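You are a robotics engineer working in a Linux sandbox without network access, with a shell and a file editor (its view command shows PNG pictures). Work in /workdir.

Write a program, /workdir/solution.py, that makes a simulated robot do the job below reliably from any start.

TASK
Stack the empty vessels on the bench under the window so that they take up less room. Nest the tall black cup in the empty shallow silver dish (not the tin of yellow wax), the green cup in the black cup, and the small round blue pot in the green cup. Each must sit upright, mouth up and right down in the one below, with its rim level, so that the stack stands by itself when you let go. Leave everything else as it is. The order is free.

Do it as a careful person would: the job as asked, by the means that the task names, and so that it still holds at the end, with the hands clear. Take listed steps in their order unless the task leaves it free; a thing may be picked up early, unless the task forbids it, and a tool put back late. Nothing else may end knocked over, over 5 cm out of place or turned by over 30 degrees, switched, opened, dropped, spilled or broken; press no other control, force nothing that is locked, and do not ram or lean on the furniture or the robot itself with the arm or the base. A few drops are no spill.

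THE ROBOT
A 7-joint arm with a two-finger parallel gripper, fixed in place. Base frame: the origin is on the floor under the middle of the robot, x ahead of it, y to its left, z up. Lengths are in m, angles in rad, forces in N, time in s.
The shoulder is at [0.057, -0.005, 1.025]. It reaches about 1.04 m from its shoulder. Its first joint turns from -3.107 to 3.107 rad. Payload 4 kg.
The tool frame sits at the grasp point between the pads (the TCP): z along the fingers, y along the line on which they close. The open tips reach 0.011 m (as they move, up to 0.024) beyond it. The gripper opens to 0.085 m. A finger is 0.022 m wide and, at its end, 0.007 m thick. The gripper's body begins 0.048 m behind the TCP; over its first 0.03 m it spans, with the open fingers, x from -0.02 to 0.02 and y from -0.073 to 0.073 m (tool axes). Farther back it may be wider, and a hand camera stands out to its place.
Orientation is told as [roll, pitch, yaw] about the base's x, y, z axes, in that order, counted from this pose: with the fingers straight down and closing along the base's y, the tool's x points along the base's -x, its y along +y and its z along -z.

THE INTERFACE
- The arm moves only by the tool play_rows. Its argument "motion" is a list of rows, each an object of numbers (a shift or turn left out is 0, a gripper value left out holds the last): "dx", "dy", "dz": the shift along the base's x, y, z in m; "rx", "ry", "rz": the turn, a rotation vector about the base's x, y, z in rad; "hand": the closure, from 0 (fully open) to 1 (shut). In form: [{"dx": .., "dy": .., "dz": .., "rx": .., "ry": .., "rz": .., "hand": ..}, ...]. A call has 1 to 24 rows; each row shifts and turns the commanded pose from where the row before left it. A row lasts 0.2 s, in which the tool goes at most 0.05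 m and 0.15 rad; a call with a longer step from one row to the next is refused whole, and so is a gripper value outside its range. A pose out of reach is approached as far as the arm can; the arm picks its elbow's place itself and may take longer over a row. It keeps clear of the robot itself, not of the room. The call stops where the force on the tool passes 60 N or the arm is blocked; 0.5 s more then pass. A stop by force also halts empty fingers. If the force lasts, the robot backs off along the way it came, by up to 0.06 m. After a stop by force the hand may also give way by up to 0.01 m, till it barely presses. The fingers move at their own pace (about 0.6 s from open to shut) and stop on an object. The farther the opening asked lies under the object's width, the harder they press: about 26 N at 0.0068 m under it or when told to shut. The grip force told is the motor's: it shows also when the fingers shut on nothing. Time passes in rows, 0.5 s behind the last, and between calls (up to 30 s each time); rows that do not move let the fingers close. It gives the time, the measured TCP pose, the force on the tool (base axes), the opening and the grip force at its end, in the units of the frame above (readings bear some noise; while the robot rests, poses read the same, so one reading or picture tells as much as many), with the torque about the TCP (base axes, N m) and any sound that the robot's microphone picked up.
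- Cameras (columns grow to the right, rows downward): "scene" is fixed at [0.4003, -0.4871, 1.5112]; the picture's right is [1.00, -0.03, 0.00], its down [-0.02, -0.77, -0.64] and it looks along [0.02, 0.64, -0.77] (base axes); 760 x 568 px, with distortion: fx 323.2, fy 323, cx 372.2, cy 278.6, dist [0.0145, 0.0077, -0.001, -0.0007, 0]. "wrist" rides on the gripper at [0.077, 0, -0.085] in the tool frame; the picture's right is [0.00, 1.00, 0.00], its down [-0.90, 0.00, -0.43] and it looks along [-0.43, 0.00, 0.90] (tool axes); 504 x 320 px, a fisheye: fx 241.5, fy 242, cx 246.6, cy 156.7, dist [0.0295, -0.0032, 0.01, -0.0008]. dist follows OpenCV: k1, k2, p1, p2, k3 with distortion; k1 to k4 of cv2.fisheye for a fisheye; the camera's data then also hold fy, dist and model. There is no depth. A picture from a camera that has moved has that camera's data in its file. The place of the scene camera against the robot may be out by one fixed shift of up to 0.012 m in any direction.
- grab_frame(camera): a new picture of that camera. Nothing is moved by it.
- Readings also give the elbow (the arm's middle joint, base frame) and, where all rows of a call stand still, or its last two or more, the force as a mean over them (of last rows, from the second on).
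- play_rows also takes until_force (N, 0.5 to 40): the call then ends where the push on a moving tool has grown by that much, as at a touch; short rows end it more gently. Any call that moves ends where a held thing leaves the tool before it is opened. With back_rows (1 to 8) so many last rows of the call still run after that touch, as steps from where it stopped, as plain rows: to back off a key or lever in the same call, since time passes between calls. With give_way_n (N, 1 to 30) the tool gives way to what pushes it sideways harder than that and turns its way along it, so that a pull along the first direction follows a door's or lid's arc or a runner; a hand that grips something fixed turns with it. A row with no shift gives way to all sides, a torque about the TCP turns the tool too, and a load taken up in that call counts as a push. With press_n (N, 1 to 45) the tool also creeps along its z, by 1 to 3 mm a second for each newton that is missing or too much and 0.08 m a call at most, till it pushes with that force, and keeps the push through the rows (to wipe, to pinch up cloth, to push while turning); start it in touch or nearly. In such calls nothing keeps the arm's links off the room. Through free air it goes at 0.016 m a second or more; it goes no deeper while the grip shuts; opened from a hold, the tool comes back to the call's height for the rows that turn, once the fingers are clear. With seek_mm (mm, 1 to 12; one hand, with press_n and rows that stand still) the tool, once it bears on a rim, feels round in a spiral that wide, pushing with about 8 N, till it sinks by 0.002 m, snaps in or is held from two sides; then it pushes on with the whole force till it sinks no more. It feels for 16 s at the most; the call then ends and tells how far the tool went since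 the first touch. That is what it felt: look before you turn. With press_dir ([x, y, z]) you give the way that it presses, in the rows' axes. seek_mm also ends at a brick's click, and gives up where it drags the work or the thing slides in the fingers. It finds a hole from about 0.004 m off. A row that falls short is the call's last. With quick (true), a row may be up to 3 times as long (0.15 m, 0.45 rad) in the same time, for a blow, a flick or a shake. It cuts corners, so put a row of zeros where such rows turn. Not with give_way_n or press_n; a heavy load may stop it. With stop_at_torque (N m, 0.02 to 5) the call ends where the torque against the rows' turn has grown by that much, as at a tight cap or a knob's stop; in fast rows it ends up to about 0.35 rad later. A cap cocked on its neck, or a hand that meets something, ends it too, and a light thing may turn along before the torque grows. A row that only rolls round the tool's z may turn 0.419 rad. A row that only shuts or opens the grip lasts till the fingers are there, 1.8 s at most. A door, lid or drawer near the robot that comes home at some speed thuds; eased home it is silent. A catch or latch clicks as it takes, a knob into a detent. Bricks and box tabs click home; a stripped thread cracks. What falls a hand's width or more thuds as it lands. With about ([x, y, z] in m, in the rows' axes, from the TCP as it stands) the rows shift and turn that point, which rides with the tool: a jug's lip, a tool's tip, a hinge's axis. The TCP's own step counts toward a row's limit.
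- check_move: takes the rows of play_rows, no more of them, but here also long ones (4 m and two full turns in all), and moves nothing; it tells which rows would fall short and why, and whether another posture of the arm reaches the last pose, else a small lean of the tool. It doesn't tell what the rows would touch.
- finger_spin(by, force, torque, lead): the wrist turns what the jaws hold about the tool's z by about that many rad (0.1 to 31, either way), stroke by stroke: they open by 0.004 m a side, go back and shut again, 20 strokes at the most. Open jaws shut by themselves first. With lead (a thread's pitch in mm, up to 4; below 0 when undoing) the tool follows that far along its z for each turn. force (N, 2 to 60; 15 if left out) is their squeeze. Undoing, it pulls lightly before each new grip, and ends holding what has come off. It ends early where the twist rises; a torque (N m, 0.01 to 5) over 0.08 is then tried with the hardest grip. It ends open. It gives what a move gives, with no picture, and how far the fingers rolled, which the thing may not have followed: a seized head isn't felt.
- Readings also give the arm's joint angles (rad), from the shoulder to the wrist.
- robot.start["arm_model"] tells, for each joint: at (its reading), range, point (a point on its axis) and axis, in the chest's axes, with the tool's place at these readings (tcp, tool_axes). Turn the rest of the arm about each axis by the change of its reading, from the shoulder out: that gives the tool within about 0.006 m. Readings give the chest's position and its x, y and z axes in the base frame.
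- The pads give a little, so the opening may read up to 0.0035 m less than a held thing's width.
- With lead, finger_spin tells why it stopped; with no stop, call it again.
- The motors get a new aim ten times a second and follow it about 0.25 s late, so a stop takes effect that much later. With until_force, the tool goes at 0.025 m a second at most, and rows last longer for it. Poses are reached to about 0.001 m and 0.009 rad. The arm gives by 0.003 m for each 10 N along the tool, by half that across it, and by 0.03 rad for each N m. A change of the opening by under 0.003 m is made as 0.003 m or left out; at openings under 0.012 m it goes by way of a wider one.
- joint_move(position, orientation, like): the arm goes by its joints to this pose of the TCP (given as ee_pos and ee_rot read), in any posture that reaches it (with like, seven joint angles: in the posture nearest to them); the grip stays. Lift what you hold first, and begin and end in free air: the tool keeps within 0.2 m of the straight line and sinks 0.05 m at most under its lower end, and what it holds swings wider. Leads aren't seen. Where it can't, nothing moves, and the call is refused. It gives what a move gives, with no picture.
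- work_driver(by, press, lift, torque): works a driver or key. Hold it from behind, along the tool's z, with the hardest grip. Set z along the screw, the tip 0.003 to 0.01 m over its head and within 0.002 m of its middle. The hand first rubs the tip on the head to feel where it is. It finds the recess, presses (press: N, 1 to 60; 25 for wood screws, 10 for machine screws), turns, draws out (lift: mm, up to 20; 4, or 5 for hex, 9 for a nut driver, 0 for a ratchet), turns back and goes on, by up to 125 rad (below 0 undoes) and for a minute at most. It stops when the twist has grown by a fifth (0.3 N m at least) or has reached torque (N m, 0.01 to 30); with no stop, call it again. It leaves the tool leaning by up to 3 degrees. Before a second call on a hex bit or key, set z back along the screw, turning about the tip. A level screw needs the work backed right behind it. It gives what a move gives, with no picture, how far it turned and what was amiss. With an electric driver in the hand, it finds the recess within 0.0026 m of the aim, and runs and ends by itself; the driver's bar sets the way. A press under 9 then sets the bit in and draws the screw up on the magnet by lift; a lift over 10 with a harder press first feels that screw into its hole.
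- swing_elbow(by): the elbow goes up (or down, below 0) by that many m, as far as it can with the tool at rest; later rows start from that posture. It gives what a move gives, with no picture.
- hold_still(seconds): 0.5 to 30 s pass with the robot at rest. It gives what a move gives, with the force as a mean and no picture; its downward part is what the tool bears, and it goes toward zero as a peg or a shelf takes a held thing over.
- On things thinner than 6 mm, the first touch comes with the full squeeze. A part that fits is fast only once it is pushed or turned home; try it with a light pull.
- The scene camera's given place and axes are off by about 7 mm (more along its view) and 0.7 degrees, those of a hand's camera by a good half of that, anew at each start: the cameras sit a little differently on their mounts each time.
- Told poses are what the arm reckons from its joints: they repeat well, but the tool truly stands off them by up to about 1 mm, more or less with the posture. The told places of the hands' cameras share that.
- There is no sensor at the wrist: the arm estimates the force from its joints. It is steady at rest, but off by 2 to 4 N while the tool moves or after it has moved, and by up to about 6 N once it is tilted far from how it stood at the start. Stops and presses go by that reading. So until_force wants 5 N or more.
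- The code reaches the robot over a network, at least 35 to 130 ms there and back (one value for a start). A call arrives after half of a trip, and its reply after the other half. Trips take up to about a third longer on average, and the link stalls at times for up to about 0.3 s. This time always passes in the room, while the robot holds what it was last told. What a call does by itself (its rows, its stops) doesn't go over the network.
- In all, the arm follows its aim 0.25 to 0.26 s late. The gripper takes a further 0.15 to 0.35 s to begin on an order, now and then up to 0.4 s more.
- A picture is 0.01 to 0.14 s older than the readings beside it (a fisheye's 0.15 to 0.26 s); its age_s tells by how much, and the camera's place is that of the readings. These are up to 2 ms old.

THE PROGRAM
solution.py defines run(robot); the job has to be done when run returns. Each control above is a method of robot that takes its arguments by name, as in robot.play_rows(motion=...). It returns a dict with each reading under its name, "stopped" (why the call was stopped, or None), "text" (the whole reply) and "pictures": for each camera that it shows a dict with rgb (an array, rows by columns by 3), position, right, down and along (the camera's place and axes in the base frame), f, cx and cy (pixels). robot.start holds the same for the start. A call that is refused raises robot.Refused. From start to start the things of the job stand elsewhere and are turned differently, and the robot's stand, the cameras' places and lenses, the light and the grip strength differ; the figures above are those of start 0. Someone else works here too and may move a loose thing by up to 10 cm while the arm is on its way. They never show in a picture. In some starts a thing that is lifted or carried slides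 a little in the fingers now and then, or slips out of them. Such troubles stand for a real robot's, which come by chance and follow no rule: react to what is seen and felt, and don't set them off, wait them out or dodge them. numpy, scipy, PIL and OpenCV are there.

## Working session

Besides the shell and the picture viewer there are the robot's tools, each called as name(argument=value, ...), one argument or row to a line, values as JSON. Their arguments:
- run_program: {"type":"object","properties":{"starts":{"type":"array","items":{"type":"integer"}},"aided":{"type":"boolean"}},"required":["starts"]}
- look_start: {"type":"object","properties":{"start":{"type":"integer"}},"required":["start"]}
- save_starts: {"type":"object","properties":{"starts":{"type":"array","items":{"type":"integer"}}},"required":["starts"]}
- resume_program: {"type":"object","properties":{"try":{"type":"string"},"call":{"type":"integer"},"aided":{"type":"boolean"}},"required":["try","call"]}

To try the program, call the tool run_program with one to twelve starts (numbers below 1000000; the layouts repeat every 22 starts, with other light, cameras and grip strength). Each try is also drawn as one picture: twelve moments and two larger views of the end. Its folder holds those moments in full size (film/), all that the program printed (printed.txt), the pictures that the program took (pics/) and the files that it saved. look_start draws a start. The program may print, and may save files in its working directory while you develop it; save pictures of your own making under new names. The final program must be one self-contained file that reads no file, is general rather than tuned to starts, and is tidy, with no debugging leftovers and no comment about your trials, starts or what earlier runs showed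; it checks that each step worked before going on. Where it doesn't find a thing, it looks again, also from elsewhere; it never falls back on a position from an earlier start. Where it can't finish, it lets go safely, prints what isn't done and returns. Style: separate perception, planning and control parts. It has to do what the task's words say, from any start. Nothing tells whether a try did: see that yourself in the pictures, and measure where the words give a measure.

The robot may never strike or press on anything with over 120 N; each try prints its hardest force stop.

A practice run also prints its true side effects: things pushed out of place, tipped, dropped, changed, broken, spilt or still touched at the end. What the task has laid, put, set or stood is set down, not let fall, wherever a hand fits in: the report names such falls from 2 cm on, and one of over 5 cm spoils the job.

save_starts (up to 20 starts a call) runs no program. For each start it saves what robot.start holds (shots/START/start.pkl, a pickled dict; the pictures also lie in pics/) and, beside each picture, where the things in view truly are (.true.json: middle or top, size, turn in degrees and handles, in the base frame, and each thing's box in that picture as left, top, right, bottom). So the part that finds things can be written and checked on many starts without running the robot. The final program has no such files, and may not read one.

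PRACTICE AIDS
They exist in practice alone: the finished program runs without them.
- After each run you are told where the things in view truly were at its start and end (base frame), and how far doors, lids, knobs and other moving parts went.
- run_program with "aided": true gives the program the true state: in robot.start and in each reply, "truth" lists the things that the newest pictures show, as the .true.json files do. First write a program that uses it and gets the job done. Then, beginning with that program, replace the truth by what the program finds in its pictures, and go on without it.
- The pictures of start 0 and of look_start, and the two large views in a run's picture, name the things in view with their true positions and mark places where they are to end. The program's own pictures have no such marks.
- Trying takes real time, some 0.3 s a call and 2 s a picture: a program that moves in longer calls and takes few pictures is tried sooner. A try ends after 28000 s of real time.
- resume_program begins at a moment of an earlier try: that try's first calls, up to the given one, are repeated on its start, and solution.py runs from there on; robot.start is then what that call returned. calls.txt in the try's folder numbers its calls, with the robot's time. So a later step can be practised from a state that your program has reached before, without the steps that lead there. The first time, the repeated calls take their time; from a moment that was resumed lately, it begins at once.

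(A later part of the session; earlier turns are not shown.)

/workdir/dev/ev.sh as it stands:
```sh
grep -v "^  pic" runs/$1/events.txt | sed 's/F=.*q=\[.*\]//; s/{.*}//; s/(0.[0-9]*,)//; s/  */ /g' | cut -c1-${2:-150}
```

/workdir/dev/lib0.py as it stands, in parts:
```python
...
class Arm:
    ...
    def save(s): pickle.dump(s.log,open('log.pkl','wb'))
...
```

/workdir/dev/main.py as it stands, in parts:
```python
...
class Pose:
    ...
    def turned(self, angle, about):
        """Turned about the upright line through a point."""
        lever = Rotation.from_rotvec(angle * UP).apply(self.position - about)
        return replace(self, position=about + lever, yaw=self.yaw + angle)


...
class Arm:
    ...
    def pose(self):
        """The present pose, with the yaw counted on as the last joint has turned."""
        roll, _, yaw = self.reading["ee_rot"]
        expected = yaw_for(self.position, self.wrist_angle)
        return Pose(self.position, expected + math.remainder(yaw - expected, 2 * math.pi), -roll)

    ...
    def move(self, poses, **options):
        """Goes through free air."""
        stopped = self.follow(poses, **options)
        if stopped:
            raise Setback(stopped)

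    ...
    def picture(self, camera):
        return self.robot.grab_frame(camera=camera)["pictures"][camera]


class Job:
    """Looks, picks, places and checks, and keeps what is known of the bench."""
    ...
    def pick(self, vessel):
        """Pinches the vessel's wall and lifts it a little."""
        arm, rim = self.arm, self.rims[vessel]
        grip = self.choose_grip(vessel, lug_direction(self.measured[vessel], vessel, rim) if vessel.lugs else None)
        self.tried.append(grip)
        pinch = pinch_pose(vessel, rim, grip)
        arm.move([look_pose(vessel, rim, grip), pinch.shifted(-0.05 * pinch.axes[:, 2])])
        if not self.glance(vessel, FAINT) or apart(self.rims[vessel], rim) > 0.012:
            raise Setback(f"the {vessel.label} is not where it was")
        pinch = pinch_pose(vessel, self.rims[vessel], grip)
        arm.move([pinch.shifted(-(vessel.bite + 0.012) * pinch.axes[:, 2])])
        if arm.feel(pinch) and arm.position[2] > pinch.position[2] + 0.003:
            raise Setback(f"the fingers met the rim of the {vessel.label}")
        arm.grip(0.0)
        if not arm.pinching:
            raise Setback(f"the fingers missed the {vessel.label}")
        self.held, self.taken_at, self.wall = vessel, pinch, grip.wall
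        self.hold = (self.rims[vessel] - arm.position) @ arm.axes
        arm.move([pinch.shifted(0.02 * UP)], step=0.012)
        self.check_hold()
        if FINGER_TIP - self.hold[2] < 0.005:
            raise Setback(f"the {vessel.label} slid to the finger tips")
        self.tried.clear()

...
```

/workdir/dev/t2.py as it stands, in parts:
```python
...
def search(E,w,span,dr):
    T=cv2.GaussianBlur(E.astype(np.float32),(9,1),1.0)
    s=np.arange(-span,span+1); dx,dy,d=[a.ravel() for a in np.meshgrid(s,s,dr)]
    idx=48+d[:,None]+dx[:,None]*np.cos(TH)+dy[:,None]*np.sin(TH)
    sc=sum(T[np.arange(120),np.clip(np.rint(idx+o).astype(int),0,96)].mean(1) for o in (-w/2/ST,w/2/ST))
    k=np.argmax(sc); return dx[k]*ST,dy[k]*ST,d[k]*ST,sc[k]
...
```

View /workdir/pics/b.png

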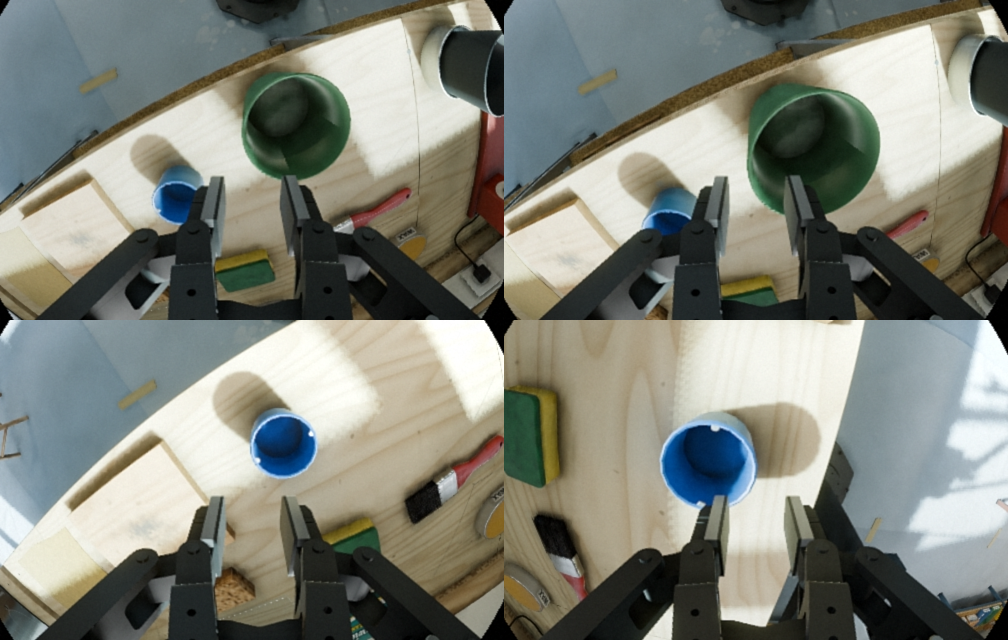

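```bash
cd /workdir && grep -A12 -B4 "^pick \['blue" runs/028_start73/events.txt | grep -v "^  pic" | sed 's/ F=.*//; s/{.*}//; s/(0.[0-9]*,)//; s/  */ /g; s/truth silver.*blue\[/blue[/; s/ gf=/ /' | cut -c1-135 | head -24
```

```text
 spot_rim blue [ 0.389 -0.409 0.945] 0.90 err=[-1. 9. -0.5] tilt=0
 fit_rim blue [ 0.3869 -0.4112 0.9502] 0.00 () err=[-3.1 6.8 4.7] tilt=0
 spot_rim blue [ 0.3879 -0.4102 0.9502] 0.90 err=[-2.1 7.8 4.7] tilt=0
pick ['blue'] blue[ 0.39 -0.418 0.946]/0
 play_rows t=91.2 p=[0.3568, -0.416, 1.0075] r=[-0.004, -0.005, 1.747] gap=0.03 0.0
 spot_rim blue [ 0.3899 -0.4242 0.945 ] 0.90 err=[-0.1 -6.2 -0.5] tilt=0
 fit_rim blue [ 0.39 -0.4237 0.9474] 0.00 () err=[ 0. -5.7 1.9] tilt=0
 spot_rim blue [ 0.391 -0.4247 0.9474] 0.88 err=[ 1. -6.7 1.9] tilt=0
recover [] blue[ 0.39 -0.418 0.946]/0
 play_rows t=92.3 p=[0.3569, -0.4159, 1.0073] r=[-0.003, -0.005, 1.749] gap=0.03 0.1
 play_rows t=93.7 p=[0.3562, -0.4167, 1.0797] r=[0.004, 0.002, 1.747] gap=0.03 0.2
inspect ['blue'] blue[ 0.39 -0.418 0.946]/0
 play_rows t=98.1 p=[0.3745, -0.4491, 1.0804] r=[-0.009, -0.002, -0.553] gap=0.03 0.1
 spot_rim blue [ 0.389 -0.4107 0.945 ] 0.90 err=[-1. 7.3 -0.5] tilt=0
 fit_rim blue [ 0.3866 -0.4118 0.9502] 0.00 () err=[-3.4 6.2 4.7] tilt=0
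 spot_rim blue [ 0.3876 -0.4108 0.9502] 0.90 err=[-2.4 7.2 4.7] tilt=0
pick ['blue'] blue[ 0.39 -0.418 0.946]/0
 play_rows t=101.6 p=[0.4095, -0.4306, 1.0071] r=[0.004, 0.0, 0.851] gap=0.03 0.1
 spot_rim blue [ 0.3876 -0.4168 0.945 ] 0.87 err=[-2.4 1.2 -0.5] tilt=0
 fit_rim blue [ 0.3863 -0.4203 0.9498] 0.00 () err=[-3.7 -2.3 4.3] tilt=0
 spot_rim blue [ 0.3873 -0.4193 0.9498] 0.87 err=[-2.7 -1.3 4.3] tilt=0
 play_rows t=102.5 p=[0.4085, -0.4408, 0.9806] r=[0.002, 0.0, 0.851] gap=0.03 0.1
 play_rows t=104.1 p=[0.4089, -0.4396, 0.9571] r=[0.002, 0.002, 0.851] gap=0.03 0.1
 play_rows t=105.5 p=[0.4083, -0.4399, 0.9586] r=[0.002, 0.002, 0.853] gap=0.0077 34.8
```

```bash
cd /workdir && sed -i 's/or apart(self.rims\[vessel\], rim) > 0.012:/or apart(self.rims[vessel], rim) > 0.02:/' dev/main.py && python - <<'EOF'
import glob, re, numpy as np
out={}
for f in sorted(glob.glob('/workdir/runs/0[12][0-8]*/events.txt')):
    L=open(f).read().split('\n'); E=[]
    for i,l in enumerate(L):
        if "['glance', 'pick']" in l:
            yaw=float(re.search(r'r=\[(.*?)\]',L[i-1])[1].split(',')[2])
            m=[x for x in L[i:i+5] if 'fit_rim' in x and 'err=' in x]
            if not m: continue
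            e=np.array(re.search(r'err=\[(.*)\]',m[0])[1].split(),float)
            if np.abs(e).max()<16: E.append([e[:2]@[np.cos(yaw),np.sin(yaw)], e[:2]@[-np.sin(yaw),np.cos(yaw)]])
    if E: out[int(f.split('start')[1].split('/')[0])]=np.mean(E,0)
A=np.array(list(out.values())); print(len(A),A.mean(0),A.std(0)); print(np.round(np.sort(A[:,0]),1)); print(np.round(np.sort(A[:,1]),1))
EOF
```

```text
42 [-0.78413081 -0.5803767 ] [2.3086661  2.39194634]
[-5.1 -4.3 -4.3 -3.9 -3.5 -3.3 -3.2 -3.2 -3.1 -3.  -3.  -3.  -2.9 -2.5
 -2.2 -2.2 -2.  -1.8 -1.3 -1.1 -0.6 -0.1  0.1  0.2  0.2  0.2  0.2  0.3
  0.5  0.7  0.7  0.8  1.   1.9  1.9  2.   2.1  2.2  2.3  2.7  3.2  3.2]
[-4.9 -4.5 -3.7 -3.6 -3.3 -3.2 -3.1 -2.9 -2.9 -2.8 -2.7 -2.7 -2.1 -1.9
 -1.9 -1.8 -1.6 -1.4 -1.3 -1.3 -1.1 -0.4 -0.3 -0.2  0.1  0.1  0.4  0.4
  0.8  0.9  0.9  0.9  1.1  1.6  1.7  2.   2.3  2.9  3.2  3.3  4.1  4.8]
```

```bash
cd /workdir && cat > dev/exp6.py <<'EOF'

_settle = Job.settle
_n = []
def _maybe(self, *a):
    _n.append(1)
    if len(_n) == 1 and abs(_S.truth['hard oil dish']['centre'][1] - 0.036) > 0.004: return
    return _settle(self, *a)
Job.settle = _maybe
EOF
cat dev/main.py dev/wrap.py dev/exp6.py > solution.py
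```

```text
(no output)
```

run_program(
  starts=[84,88,89,90],
  aided=true,
)

```text
start 84: the program ran to its end; ended at 104 s after 75 calls; force stops 0; side effects: none; picture: runs/029_start84/film.png
truly, at the start (base frame, m): mixing cup middle [0.458, 0.201, 0.955], turned -83.0 degrees; hard oil dish middle [0.526, 0.036, 0.918], turned 63.0 degrees; plaster cup middle [0.55, -0.199, 0.945], turned 50.0 degrees; back box middle [0.555, -0.348, 0.923], turned 81.0 degrees
truly, at the end (base frame, m): mixing cup middle [0.526, 0.035, 0.959], turned -95.0 degrees; hard oil dish middle [0.526, 0.036, 0.918], turned 63.0 degrees; plaster cup middle [0.526, 0.035, 0.969], turned 85.0 degrees; back box middle [0.528, 0.036, 0.951], turned 128.0 degrees; mixer paddle middle [0.68, 0.25, 1.172], turned to 0.0 degrees (shut 0.0, open 360.0); oil brush middle [0.69, -0.19, 0.908], turned -86.0 degrees; filler mixer speed dial middle [0.77, 0.172, 0.98], turned to 0.0 degrees (shut 0.0, open 150.0)
truly, parts that move: mixer paddle turns from 0 (shut) to 360 (open) degrees: 0 at the start, 0 to 0 on the way, 0 at the end; filler mixer head slides from 0 (shut) to 170 (open) mm: 0 at the start, 0 to 0 on the way, 0 at the end; filler mixer speed dial turns from 0 (shut) to 150 (open) degrees: 0 at the start, 0 to 0 on the way, 0 at the end; glass cleaner spray trigger turns from 0 (shut) to 20 (open) degrees: -0 at the start, -0 to -0 on the way, -0 at the end
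Done: the black cup in the silver dish.
Done: the green cup in the black cup.
Done: the blue pot in the green cup.
t 104.1 pics 22

start 88: the program ran to its end; ended at 105 s after 71 calls; force stops 0; side effects: none; picture: runs/029_start88/film.png
truly, at the start (base frame, m): mixing cup middle [0.403, 0.228, 0.955], turned -121.0 degrees; hard oil dish middle [0.527, -0.022, 0.918], turned 0.0 degrees; plaster cup middle [0.412, -0.215, 0.945], turned -74.0 degrees; back box middle [0.375, -0.348, 0.923], turned -123.0 degrees; mixer paddle middle [0.63, 0.2, 1.172], turned to 0.0 degrees (shut 0.0, open 360.0); filler mixer head middle [0.659, 0.2, 1.394], slid to 0.0 (shut 0.0, open 0.17); filler mixer speed dial middle [0.72, 0.122, 0.98], turned to 0.0 degrees (shut 0.0, open 150.0)
truly, at the end (base frame, m): mixing cup middle [0.526, -0.022, 0.959], turned -133.0 degrees; hard oil dish middle [0.527, -0.022, 0.918], turned 0.0 degrees; plaster cup middle [0.526, -0.022, 0.969], turned -56.0 degrees; back box middle [0.526, -0.018, 0.951], turned -125.0 degrees; mixer paddle middle [0.63, 0.2, 1.172], turned to 0.0 degrees (shut 0.0, open 360.0); oil brush middle [0.64, -0.24, 0.908], turned -86.0 degrees; filler mixer speed dial middle [0.72, 0.122, 0.98], turned to 0.0 degrees (shut 0.0, open 150.0)
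truly, parts that move: mixer paddle turns from 0 (shut) to 360 (open) degrees: 0 at the start, 0 to 0 on the way, 0 at the end; filler mixer head slides from 0 (shut) to 170 (open) mm: 0 at the start, 0 to 0 on the way, 0 at the end; filler mixer speed dial turns from 0 (shut) to 150 (open) degrees: 0 at the start, 0 to 0 on the way, 0 at the end
Done: the black cup in the silver dish.
Done: the green cup in the black cup.
Done: the blue pot in the green cup.
t 105.3 pics 23

start 89: the program ran to its end; ended at 93 s after 69 calls; force stops 0; side effects: none; picture: runs/029_start89/film.png
truly, at the start (base frame, m): mixing cup middle [0.31, 0.424, 0.955], turned -114.0 degrees; hard oil dish middle [0.247, 0.279, 0.918], turned -46.0 degrees; plaster cup middle [0.433, 0.127, 0.945], turned -121.0 degrees; back box middle [0.585, -0.018, 0.923], turned -47.0 degrees; oil brush middle [0.516, 0.318, 0.908], turned -41.0 degrees; wax sponge middle [0.672, 0.163, 0.916]
truly, at the end (base frame, m): mixing cup middle [0.247, 0.278, 0.959], turned -115.0 degrees; hard oil dish middle [0.247, 0.279, 0.918], turned -46.0 degrees; plaster cup middle [0.247, 0.277, 0.969], turned -90.0 degrees; back box middle [0.242, 0.279, 0.951], turned -38.0 degrees; oil brush middle [0.516, 0.318, 0.908], turned -41.0 degrees; filler mixer speed dial middle [0.317, 0.631, 0.98], turned to 0.0 degrees (shut 0.0, open 150.0)
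truly, parts that move: filler mixer speed dial turns from 0 (shut) to 150 (open) degrees: 0 at the start, 0 to 0 on the way, 0 at the end; mixer paddle turns from 0 (shut) to 360 (open) degrees: 0 at the start, 0 to 0 on the way, 0 at the end; glass cleaner spray trigger turns from 0 (shut) to 20 (open) degrees: -0 at the start, -0 to -0 on the way, -0 at the end
Done: the black cup in the silver dish.
Done: the green cup in the black cup.
Done: the blue pot in the green cup.
t 92.8 pics 22

start 90: the program ran to its end; ended at 97 s after 67 calls; force stops 0; side effects: none; picture: runs/029_start90/film.png
truly, at the start (base frame, m): mixing cup middle [0.359, 0.295, 0.955], turned 42.0 degrees; hard oil dish middle [0.467, 0.404, 0.918], turned -30.0 degrees; plaster cup middle [0.67, 0.116, 0.945], turned 40.0 degrees; back box middle [0.689, -0.028, 0.923], turned 105.0 degrees
truly, at the end (base frame, m): mixing cup middle [0.467, 0.401, 0.959], turned 40.0 degrees; hard oil dish middle [0.467, 0.404, 0.918], turned -31.0 degrees; plaster cup middle [0.467, 0.401, 0.969], turned 66.0 degrees; back box middle [0.467, 0.403, 0.951], turned 153.0 degrees; oil brush middle [0.658, 0.318, 0.908], turned -41.0 degrees; mixer paddle middle [0.339, 0.622, 1.172], turned to 0.0 degrees (shut 0.0, open 360.0)
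truly, parts that move: mixer paddle turns from 0 (shut) to 360 (open) degrees: 0 at the start, 0 to 0 on the way, 0 at the end; filler mixer speed dial turns from 0 (shut) to 150 (open) degrees: 0 at the start, 0 to 0 on the way, 0 at the end; glass cleaner spray trigger turns from 0 (shut) to 20 (open) degrees: -0 at the start, -0 to -0 on the way, -0 at the end; filler mixer head slides from 0 (shut) to 170 (open) mm: 0 at the start, 0 to 0 on the way, 0 at the end
Done: the black cup in the silver dish.
Done: the green cup in the black cup.
Done: the blue pot in the green cup.
t 96.9 pics 21
```

```bash
cd /workdir && for r in 84 88 89 90; do echo == $r; grep -E "^(settle|work_down|let_go|inspect \['green)" runs/029_start$r/events.txt | sed 's/truth.*green/green/; s/blue.*//' ; done; grep -A9 "^work_down" runs/029_start*/events.txt | sed 's/ q=\[[^]]*\]//; s/truth.*green/green/; s/.*events.txt.//' | cut -c1-130 | head -24
```

```text
== 84
let_go ['black'] green[ 0.55  -0.199  0.99 ]/0 
inspect ['green'] green[ 0.55  -0.199  0.99 ]/0 
settle ['green'] green[0.526 0.034 1.028]/1 
let_go ['green'] green[0.526 0.035 1.014]/0 
inspect ['green'] green[0.526 0.035 1.014]/0 
let_go ['
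== 88
let_go ['black'] green[ 0.412 -0.215  0.99 ]/0 
inspect ['green'] green[ 0.412 -0.215  0.99 ]/0 
let_go ['green'] green[ 0.526 -0.024  1.029]/1 
inspect ['green'] green[ 0.526 -0.022  1.014]/0 
let_go ['
== 89
let_go ['black'] green[0.433 0.127 0.99 ]/0 
inspect ['green'] green[0.433 0.127 0.99 ]/0 
let_go ['green'] green[0.248 0.277 1.029]/1 
inspect ['green'] green[0.247 0.277 1.014]/1 
let_go ['
== 90
let_go ['black'] green[0.67  0.116 0.99 ]/0 
inspect ['green'] green[0.67  0.116 0.99 ]/0 
let_go ['green'] green[0.467 0.4   1.03 ]/1 
inspect ['green'] green[0.467 0.401 1.014]/0 
let_go ['
```

```bash
cd /workdir && cat > dev/exp6.py <<'EOF'

_settle = Job.settle
_n = []
def _maybe(self, vessel, pose, rim):
    _n.append(1)
    if len(_n) > 1: return _settle(self, vessel, pose, rim)
    self.arm.picture('wrist')
    rel = (_S.truth['plaster cup']['yaw'] - _S.truth['mixing cup']['yaw']) % (360 / 14)
    self.arm.move([pose, pose.turned(math.radians(180 / 14 - rel), rim)], step=0.003)
Job.settle = _maybe
EOF
cat dev/main.py dev/wrap.py dev/exp6.py > solution.py
```

```text
(no output)
```

run_program(
  starts=[91,92],
  aided=true,
)

```text
start 91: the program ran to its end; ended at 219 s after 151 calls; force stops 0; side effects: none; picture: runs/030_start91/film.png
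truly, at the start (base frame, m): mixing cup middle [0.421, 0.371, 0.955], turned 135.0 degrees; hard oil dish middle [0.384, 0.112, 0.918], turned 8.0 degrees; plaster cup middle [0.432, -0.053, 0.945], turned -73.0 degrees; back box middle [0.379, -0.276, 0.923], turned -153.0 degrees; mixer paddle middle [0.63, 0.3, 1.172], turned to 0.0 degrees (shut 0.0, open 360.0); filler mixer head middle [0.659, 0.3, 1.394], slid to 0.0 (shut 0.0, open 0.17); oil brush middle [0.64, -0.14, 0.908], turned -86.0 degrees; filler mixer speed dial middle [0.72, 0.222, 0.98], turned to 0.0 degrees (shut 0.0, open 150.0)
truly, at the end (base frame, m): mixing cup middle [0.378, 0.102, 0.959], turned 136.0 degrees; hard oil dish middle [0.378, 0.105, 0.918], turned 14.0 degrees; plaster cup middle [0.378, 0.102, 0.969], turned -44.0 degrees; back box middle [0.378, 0.105, 0.951], turned -33.0 degrees; mixer paddle middle [0.63, 0.3, 1.172], turned to 0.0 degrees (shut 0.0, open 360.0); oil brush middle [0.64, -0.14, 0.908], turned -86.0 degrees; filler mixer speed dial middle [0.72, 0.222, 0.98], turned to 0.0 degrees (shut 0.0, open 150.0)
truly, parts that move: mixer paddle turns from 0 (shut) to 360 (open) degrees: 0 at the start, 0 to 0 on the way, 0 at the end; filler mixer head slides from 0 (shut) to 170 (open) mm: 0 at the start, 0 to 0 on the way, 0 at the end; filler mixer speed dial turns from 0 (shut) to 150 (open) degrees: 0 at the start, 0 to 0 on the way, 0 at the end; paint shaker timer dial turns from 0 (shut) to 120 (open) degrees: 0 at the start, 0 to 0 on the way, 0 at the end; paint shaker stop button slides from 0 (shut) to 3 (open) mm: -0 at the start, -0 to -0 on the way, -0 at the end; paint shaker start button slides from 0 (shut) to 3 (open) mm: -0 at the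 start, -0 to -0 on the way, -0 at the end; glass cleaner spray trigger turns from 0 (shut) to 20 (open) degrees: -0 at the start, -0 to -0 on the way, -0 at the end
Trying again: the blue pot hangs askew.
Trying again: the blue pot hangs askew.
Trying again: the blue pot hangs askew.
Stopping: the blue pot sits askew where the fingers can't take it again.
Done: the black cup in the silver dish.
Done: the green cup in the black cup.
Not done: the blue pot in the green cup.
t 219.0 pics 44

start 92: the program ran to its end; ended at 118 s after 82 calls; force stops 0; side effects: none; picture: runs/030_start92/film.png
truly, at the start (base frame, m): mixing cup middle [0.061, 0.641, 0.955], turned 131.0 degrees; hard oil dish middle [0.354, 0.329, 0.918], turned 165.0 degrees; plaster cup middle [0.503, 0.243, 0.945], turned -47.0 degrees; back box middle [0.576, 0.071, 0.923], turned 60.0 degrees; mixer paddle middle [0.339, 0.622, 1.172], turned to 0.0 degrees (shut 0.0, open 360.0); filler mixer head middle [0.36, 0.643, 1.394], slid to 0.0 (shut 0.0, open 0.17)
truly, at the end (base frame, m): mixing cup middle [0.356, 0.325, 0.959], turned 139.0 degrees; hard oil dish middle [0.354, 0.327, 0.918], turned 167.0 degrees; plaster cup middle [0.356, 0.325, 0.969], turned -15.0 degrees; back box middle [0.355, 0.322, 0.951], turned 93.0 degrees; mixer paddle middle [0.339, 0.622, 1.172], turned to 0.0 degrees (shut 0.0, open 360.0); oil brush middle [0.658, 0.318, 0.908], turned -41.0 degrees
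truly, parts that move: mixer paddle turns from 0 (shut) to 360 (open) degrees: 0 at the start, 0 to 0 on the way, 0 at the end; filler mixer head slides from 0 (shut) to 170 (open) mm: 0 at the start, 0 to 0 on the way, 0 at the end; filler mixer speed dial turns from 0 (shut) to 150 (open) degrees: 0 at the start, 0 to 0 on the way, 0 at the end; paint shaker timer dial turns from 0 (shut) to 120 (open) degrees: 0 at the start, 0 to 0 on the way, 0 at the end; paint shaker stop button slides from 0 (shut) to 3 (open) mm: -0 at the start, -0 to -0 on the way, -0 at the end; paint shaker start button slides from 0 (shut) to 3 (open) mm: -0 at the start, -0 to -0 on the way, -0 at the end
Done: the black cup in the silver dish.
Done: the green cup in the black cup.
Done: the blue pot in the green cup.
t 118.3 pics 23
```

```bash
cd /workdir && for r in 91 92; do echo == $r; grep -E "^(settle|work_down|let_go|inspect \['green)" runs/030_start$r/events.txt | sed 's/truth.*green/green/; s/blue.*//' | tail -n +3 ; done; grep -A14 "^work_down" runs/030_start91/events.txt | sed 's/ q=\[[^]]*\]//; s/truth.*green/green/; s/.*events.txt.//' | cut -c1-130 | head -24
```

```text
== 91
inspect ['green'] green[ 0.432 -0.053  0.99 ]/0 
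let_go ['green'] green[0.38  0.107 1.025]/1 
inspect ['green'] green[0.379 0.107 1.014]/0 
work_down ['green'] green[0.379 0.107 1.014]/0 
settle ['green'] green[0.379 0.107 1.014]/0 
let_go ['green'] green[0.379 0.107 1.014]/0 
let_go ['
inspect ['green'] green[0.379 0.107 1.014]/0 
let_go ['
inspect ['green'] green[0.379 0.107 1.014]/0 
let_go ['
inspect ['green'] green[0.379 0.107 1.014]/0 
let_go ['
== 92
let_go ['green'] green[0.355 0.328 1.033]/1 
inspect ['green'] green[0.355 0.328 1.026]/1 
work_down ['green'] green[0.355 0.328 1.026]/1 
settle ['green'] green[0.355 0.328 1.026]/1 
let_go ['green'] green[0.355 0.325 1.014]/1 
let_go ['
work_down ['green'] green[0.379 0.107 1.014]/0 blue[ 0.379 -0.276  0.946]/0
  play_rows t=92.3 p=[0.4046, 0.0615, 1.0717] r=[0.105, 0.004, 0.67] gap=0.03 gf=0.0 F=[1.4, 0.4, -0.1] 
  play_rows t=94.0 p=[0.4052, 0.0618, 1.042] r=[0.096, -0.002, 0.662] gap=0.03 gf=0.0 F=[1.4, 0.7, 0.3] 
settle ['green'] green[0.379 0.107 1.014]/0 blue[ 0.379 -0.276  0.946]/0
  play_rows t=95.2 p=[0.4052, 0.0617, 1.042] r=[0.096, -0.002, 0.662] gap=0.0148 gf=0.1 F=[1.3, 0.7, 0.4] 
  play_rows t=95.9 p=[0.4052, 0.0617, 1.042] r=[0.096, -0.002, 0.662] gap=0.0148 gf=0.1 F=[1.3, 0.7, 0.4] 
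  play_rows t=97.1 p=[0.4055, 0.0615, 1.0423] r=[0.099, 0.0, 0.662] gap=0.0 gf=29.6 F=[1.1, 0.5, 0.5] 
let_go ['green'] green[0.379 0.107 1.014]/0 blue[ 0.379 -0.276  0.946]/0
  play_rows t=98.2 p=[0.4055, 0.0615, 1.0423] r=[0.099, 0.0, 0.662] gap=0.0148 gf=0.1 F=[1.2, 0.5, 0.4] 
  play_rows t=99.7 p=[0.4054, 0.0611, 1.1056] r=[0.099, 0.0, 0.662] gap=0.0148 gf=0.0 F=[1.0, -0.1, -1.3] 
inspect ['blue'] green[0.379 0.107 1.014]/0 blue[ 0.379 -0.276  0.946]/0
  play_rows t=103.1 p=[0.3678, -0.3088, 1.0796] r=[-0.002, 0.006, -0.374] gap=0.03 gf=0.0 F=[1.4, 0.7, -1.6] 
  pic 24 ['glance', 'inspect']
    spot_rim blue [ 0.375 -0.271  0.945] 0.89 (0.13,){} err=[-4.   5.  -0.5] tilt=0
    fit_rim blue [ 0.3721 -0.2727  0.9466] 0.00 (){'unknowns': 3} err=[-6.9  3.3  1.1] tilt=0
```

```bash
cd /workdir && grep -E "fit_rim|^(pick|place|recover|inspect)" runs/030_start91/events.txt | sed 's/ truth.*//; s/(){//; s/.unknowns.: //; s/  */ /g; s/fit_rim//' | cut -c1-100 | tr '\n' ';' | sed 's/;\([a-z]\)/\n\1/g' | cut -c1-330
```

```text
inspect ['silver'];  silver [0.3802 0.107 0.936 ] 0.00 2} err=[-3.8 -5. 0. ] tilt=0
inspect ['black'];  black [0.4203 0.4297 1.0084] 0.00 3} err=[ 8.3 5.7 -1.6] tilt=0;  black [0.4187 0.4252 1.0156] 0.00 3} err=[6.7 1.2 5.6] tilt=0
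pick ['black'];  black [0.4185 0.4241 1.012 ] 0.00 3} err=[6.5 0.1 2. ] tilt=0;  black [0.4227 0.4244 1.029 ] 0.00 } err=[ 6.7 -0.6 -1. ] tilt=2;  black [0.4249 0.4264 1.027 ] 0.05 5} err=[ 8.9 1.4 -3. ] tilt=2
place ['silver'];  black [0.382 0.1082 1.066 ] 0.00 } err=[ 8. 3.2 -2. ] tilt=1;  black [0.3819 0.1084 1.0664] 0.04 5} err=[ 7.9 3.4 -1.6] tilt=1;  silver [0.3912 0.1136 0.936 ] 0.00 2} err=[7.2 1.6 0. ] tilt=0
inspect ['black'];  black [0.3787 0.1078 1.0088] 0.00 3} err=[-3.3 -3.2 -5.2] tilt=0
pick ['black'];  black [0.3796 0.1076 1.012 ] 0.00 3} err=[-2.4 -3.4 -2. ] tilt=0;  black [0.3768 0.104 1.0308] 0.00 } err=[-3.2 -3. -2.2] tilt=1;  black [0.3769 0.1038 1.0312] 0.01 5} err=[-3.1 -3.2 -1.8] tilt=1
place ['silver'];  black [0.3919 0.1139 1.0679] 0.00 } err=[-3.1 -4.1 -2.1] tilt=0;  black [0.3919 0.1139 1.0679] 0.00 5} err=[-3.1 -4.1 -2.1] tilt=0;  silver [0.3766 0.1054 0.936 ] 0.00 2} err=[-3.4 -3.6 0. ] tilt=0
inspect ['black'];  black [0.3764 0.1052 1.0108] 0.00 3} err=[-2.6 -3.8 -3.2] tilt=0
inspect ['green'];  green [ 0.4262 -0.0541 0.9856] 0.00 3} err=[-5.8 -1.1 -4.4] tilt=0
pick ['green'];  green [ 0.4265 -0.054 0.9892] 0.00 3} err=[-5.5 -1. -0.8] tilt=0;  green [ 0.421 -0.0563 1.0109] 0.00 } err=[-6. -1.3 0.9] tilt=1;  green [ 0.4206 -0.0547 1.0085] 0.03 5} err=[-6.4 0.3 -1.5] tilt=1
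place ['black'];  green [0.376 0.109 1.1134] 0.00 } err=[-4. -0. -2.6] tilt=1;  green [0.3759 0.1093 1.113 ] 0.01 5} err=[-4.1 0.3 -3. ] tilt=1;  black [0.375 0.1066 1.0108] 0.00 2} err=[-4. -2.4 -3.2] tilt=0
inspect ['green'];  green [0.3745 0.1009 1.0186] 0.00 3} err=[-4.5 -6.1 4.6] tilt=0
inspect ['blue'];  blue [ 0.3721 -0.2727 0.9466] 0.00 3} err=[-6.9 3.3 1.1] tilt=0
pick ['blue'];  blue [ 0.3721 -0.2755 0.9482] 0.00 3} err=[-6.9 0.5 2.7] tilt=0;  blue [ 0.3658 -0.275 0.9651] 0.00 } err=[-6.2 2. 1.6] tilt=3;  blue [ 0.365 -0.2756 0.9675] 0.04 5} err=[-7. 1.4 4. ] tilt=3
place ['green'];  blue [0.3778 0.1031 1.075 ] 0.00 } err=[-3.2 -0.9 -5.5] tilt=3;  blue [0.3768 0.1068 1.0666] 0.27 5} err=[ -4.2 2.8 -13.9] tilt=3
recover []
inspect ['green'];  green [0.3748 0.1005 1.019 ] 0.00 3} err=[-4.2 -6.5 5. ] tilt=0
inspect ['blue'];  blue [ 0.3649 -0.2721 0.9466] 0.00 3} err=[-7.1 3.9 1.1] tilt=0
pick ['blue'];  blue [ 0.3651 -0.2778 0.9482] 0.00 3} err=[-6.9 -1.8 2.7] tilt=0;  blue [ 0.3592 -0.2796 0.963 ] 0.00 } err=[-5.8 0.4 0.5] tilt=3;  blue [ 0.3553 -0.2847 0.971 ] 0.07 5} err=[-9.7 -4.7 8.5] tilt=3
place ['green'];  blue [0.3774 0.103 1.0794] 0.00 } err=[-1.6 0. -6.1] tilt=3;  blue [0.3751 0.1036 1.0762] 0.23 5} err=[-3.9 0.6 -9.3] tilt=3
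recover []
inspect ['green'];  green [0.3743 0.1007 1.0186] 0.00 3} err=[-4.7 -6.3 4.6] tilt=0
inspect ['blue'];  blue [ 0.3576 -0.2754 0.9458] 0.00 3} err=[-7.4 3.6 0.3] tilt=0
pick ['blue'];  blue [ 0.3598 -0.2817 0.949 ] 0.00 3} err=[-5.2 -2.7 3.5] tilt=0;  blue [ 0.3558 -0.2841 0.9638] 0.00 } err=[-4.2 -1.1 0.3] tilt=3;  blue [ 0.3554 -0.2853 0.9658] 0.04 5} err=[-4.6 -2.3 2.3] tilt=3
place ['green'];  blue [0.3765 0.1034 1.0772] 0.00 } err=[-1.5 0.4 -7.3] tilt=4;  blue [0.3742 0.1028 1.0756] 0.23 5} err=[-3.8 -0.2 -8.9] tilt=4
recover []
inspect ['green'];  green [0.3743 0.1007 1.0186] 0.00 3} err=[-4.7 -6.3 4.6] tilt=0
inspect ['blue'];  blue [ 0.3531 -0.2797 0.9462] 0.00 3} err=[-6.9 3.3 0.7] tilt=0
pick ['blue'];  blue [ 0.3647 -0.2875 0.947 ] 0.00 3} err=[ 4.7 -4.5 1.5] tilt=0;  blue [ 0.3691 -0.2886 0.9611] 0.00 } err=[ 7.1 -1.6 -1.4] tilt=3;  blue [ 0.3688 -0.2889 0.9619] 0.03 5} err=[ 6.8 -1.9 -0.6] tilt=3
place ['green'];  blue [0.3798 0.1 1.0872] 0.00 } err=[ 8.8 4. -0.3] tilt=4;  blue [0.3804 0.0997 1.0888] 0.07 5} err=[9.4 3.7 1.3] tilt=4;  green [0.3881 0.1101 1.0186] 0.00 2} err=[9.1 3.1 4.6] tilt=0
inspect ['blue'];  blue [0.3736 0.1002 0.9768] 0.00 3} err=[-4.4 -4.8 3.3] tilt=0
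recover [];
```

```bash
cd /workdir && python - <<'EOF'
import glob, re, numpy as np
R={}
for f in sorted(glob.glob('/workdir/runs/0[123][0-9]*/events.txt')):
    if f.split('/')[-2][:3] in ('013','014','015'): continue
    for l in open(f):
        m=re.search(r"fit_rim (\w+) \[.*?\] ([\d.]+) .*'unknowns': 5.*err=\[(.*)\] tilt=(\d+)",l)
        if m: R.setdefault(m[1],[]).append((int(m[4]),round(np.degrees(float(m[2]))),f.split('/')[-2]))
for c,r in R.items():
    print(c,len(r),'true max',sorted(r)[-4:],'measured max',sorted(r,key=lambda x:x[1])[-5:])
# how much the hold slid between the two checks
EOF
python - <<'EOF'
import pickle, numpy as np
from PIL import Image
L = pickle.load(open('/workdir/runs/030_start91/log.pkl','rb'))
g=[i for i,p in enumerate(L) if p['tag'].startswith('check_hold line_up')]
ims=[np.asarray(L[i]['pic']['rgb'],np.uint8)[40:300,100:420] for i in (g[-4],g[-1])]
Image.fromarray(np.hstack(ims)).resize((1280,520)).save('/workdir/pics/b.png')
EOF
```

```text
black 142 true max [(1, 5, '029_start88'), (2, 2, '011_start6'), (2, 2, '028_start73'), (2, 3, '030_start91')] measured max [(0, 4, '027_start71'), (1, 4, '028_start86'), (0, 5, '012_start52'), (1, 5, '028_start77'), (1, 5, '029_start88')]
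green 121 true max [(1, 7, '012_start55'), (2, 2, '011_start2'), (2, 2, '012_start48'), (2, 2, '016_start2')] measured max [(1, 4, '012_start55'), (1, 4, '012_start55'), (0, 5, '010_start9'), (1, 5, '012_start46'), (1, 7, '012_start55')]
blue 136 true max [(4, 6, '012_start48'), (4, 6, '028_start78'), (4, 7, '029_start84'), (4, 13, '030_start91')] measured max [(2, 10, '027_start69'), (0, 13, '016_start50'), (3, 13, '030_start91'), (4, 13, '030_start91'), (3, 15, '030_start91')]
```

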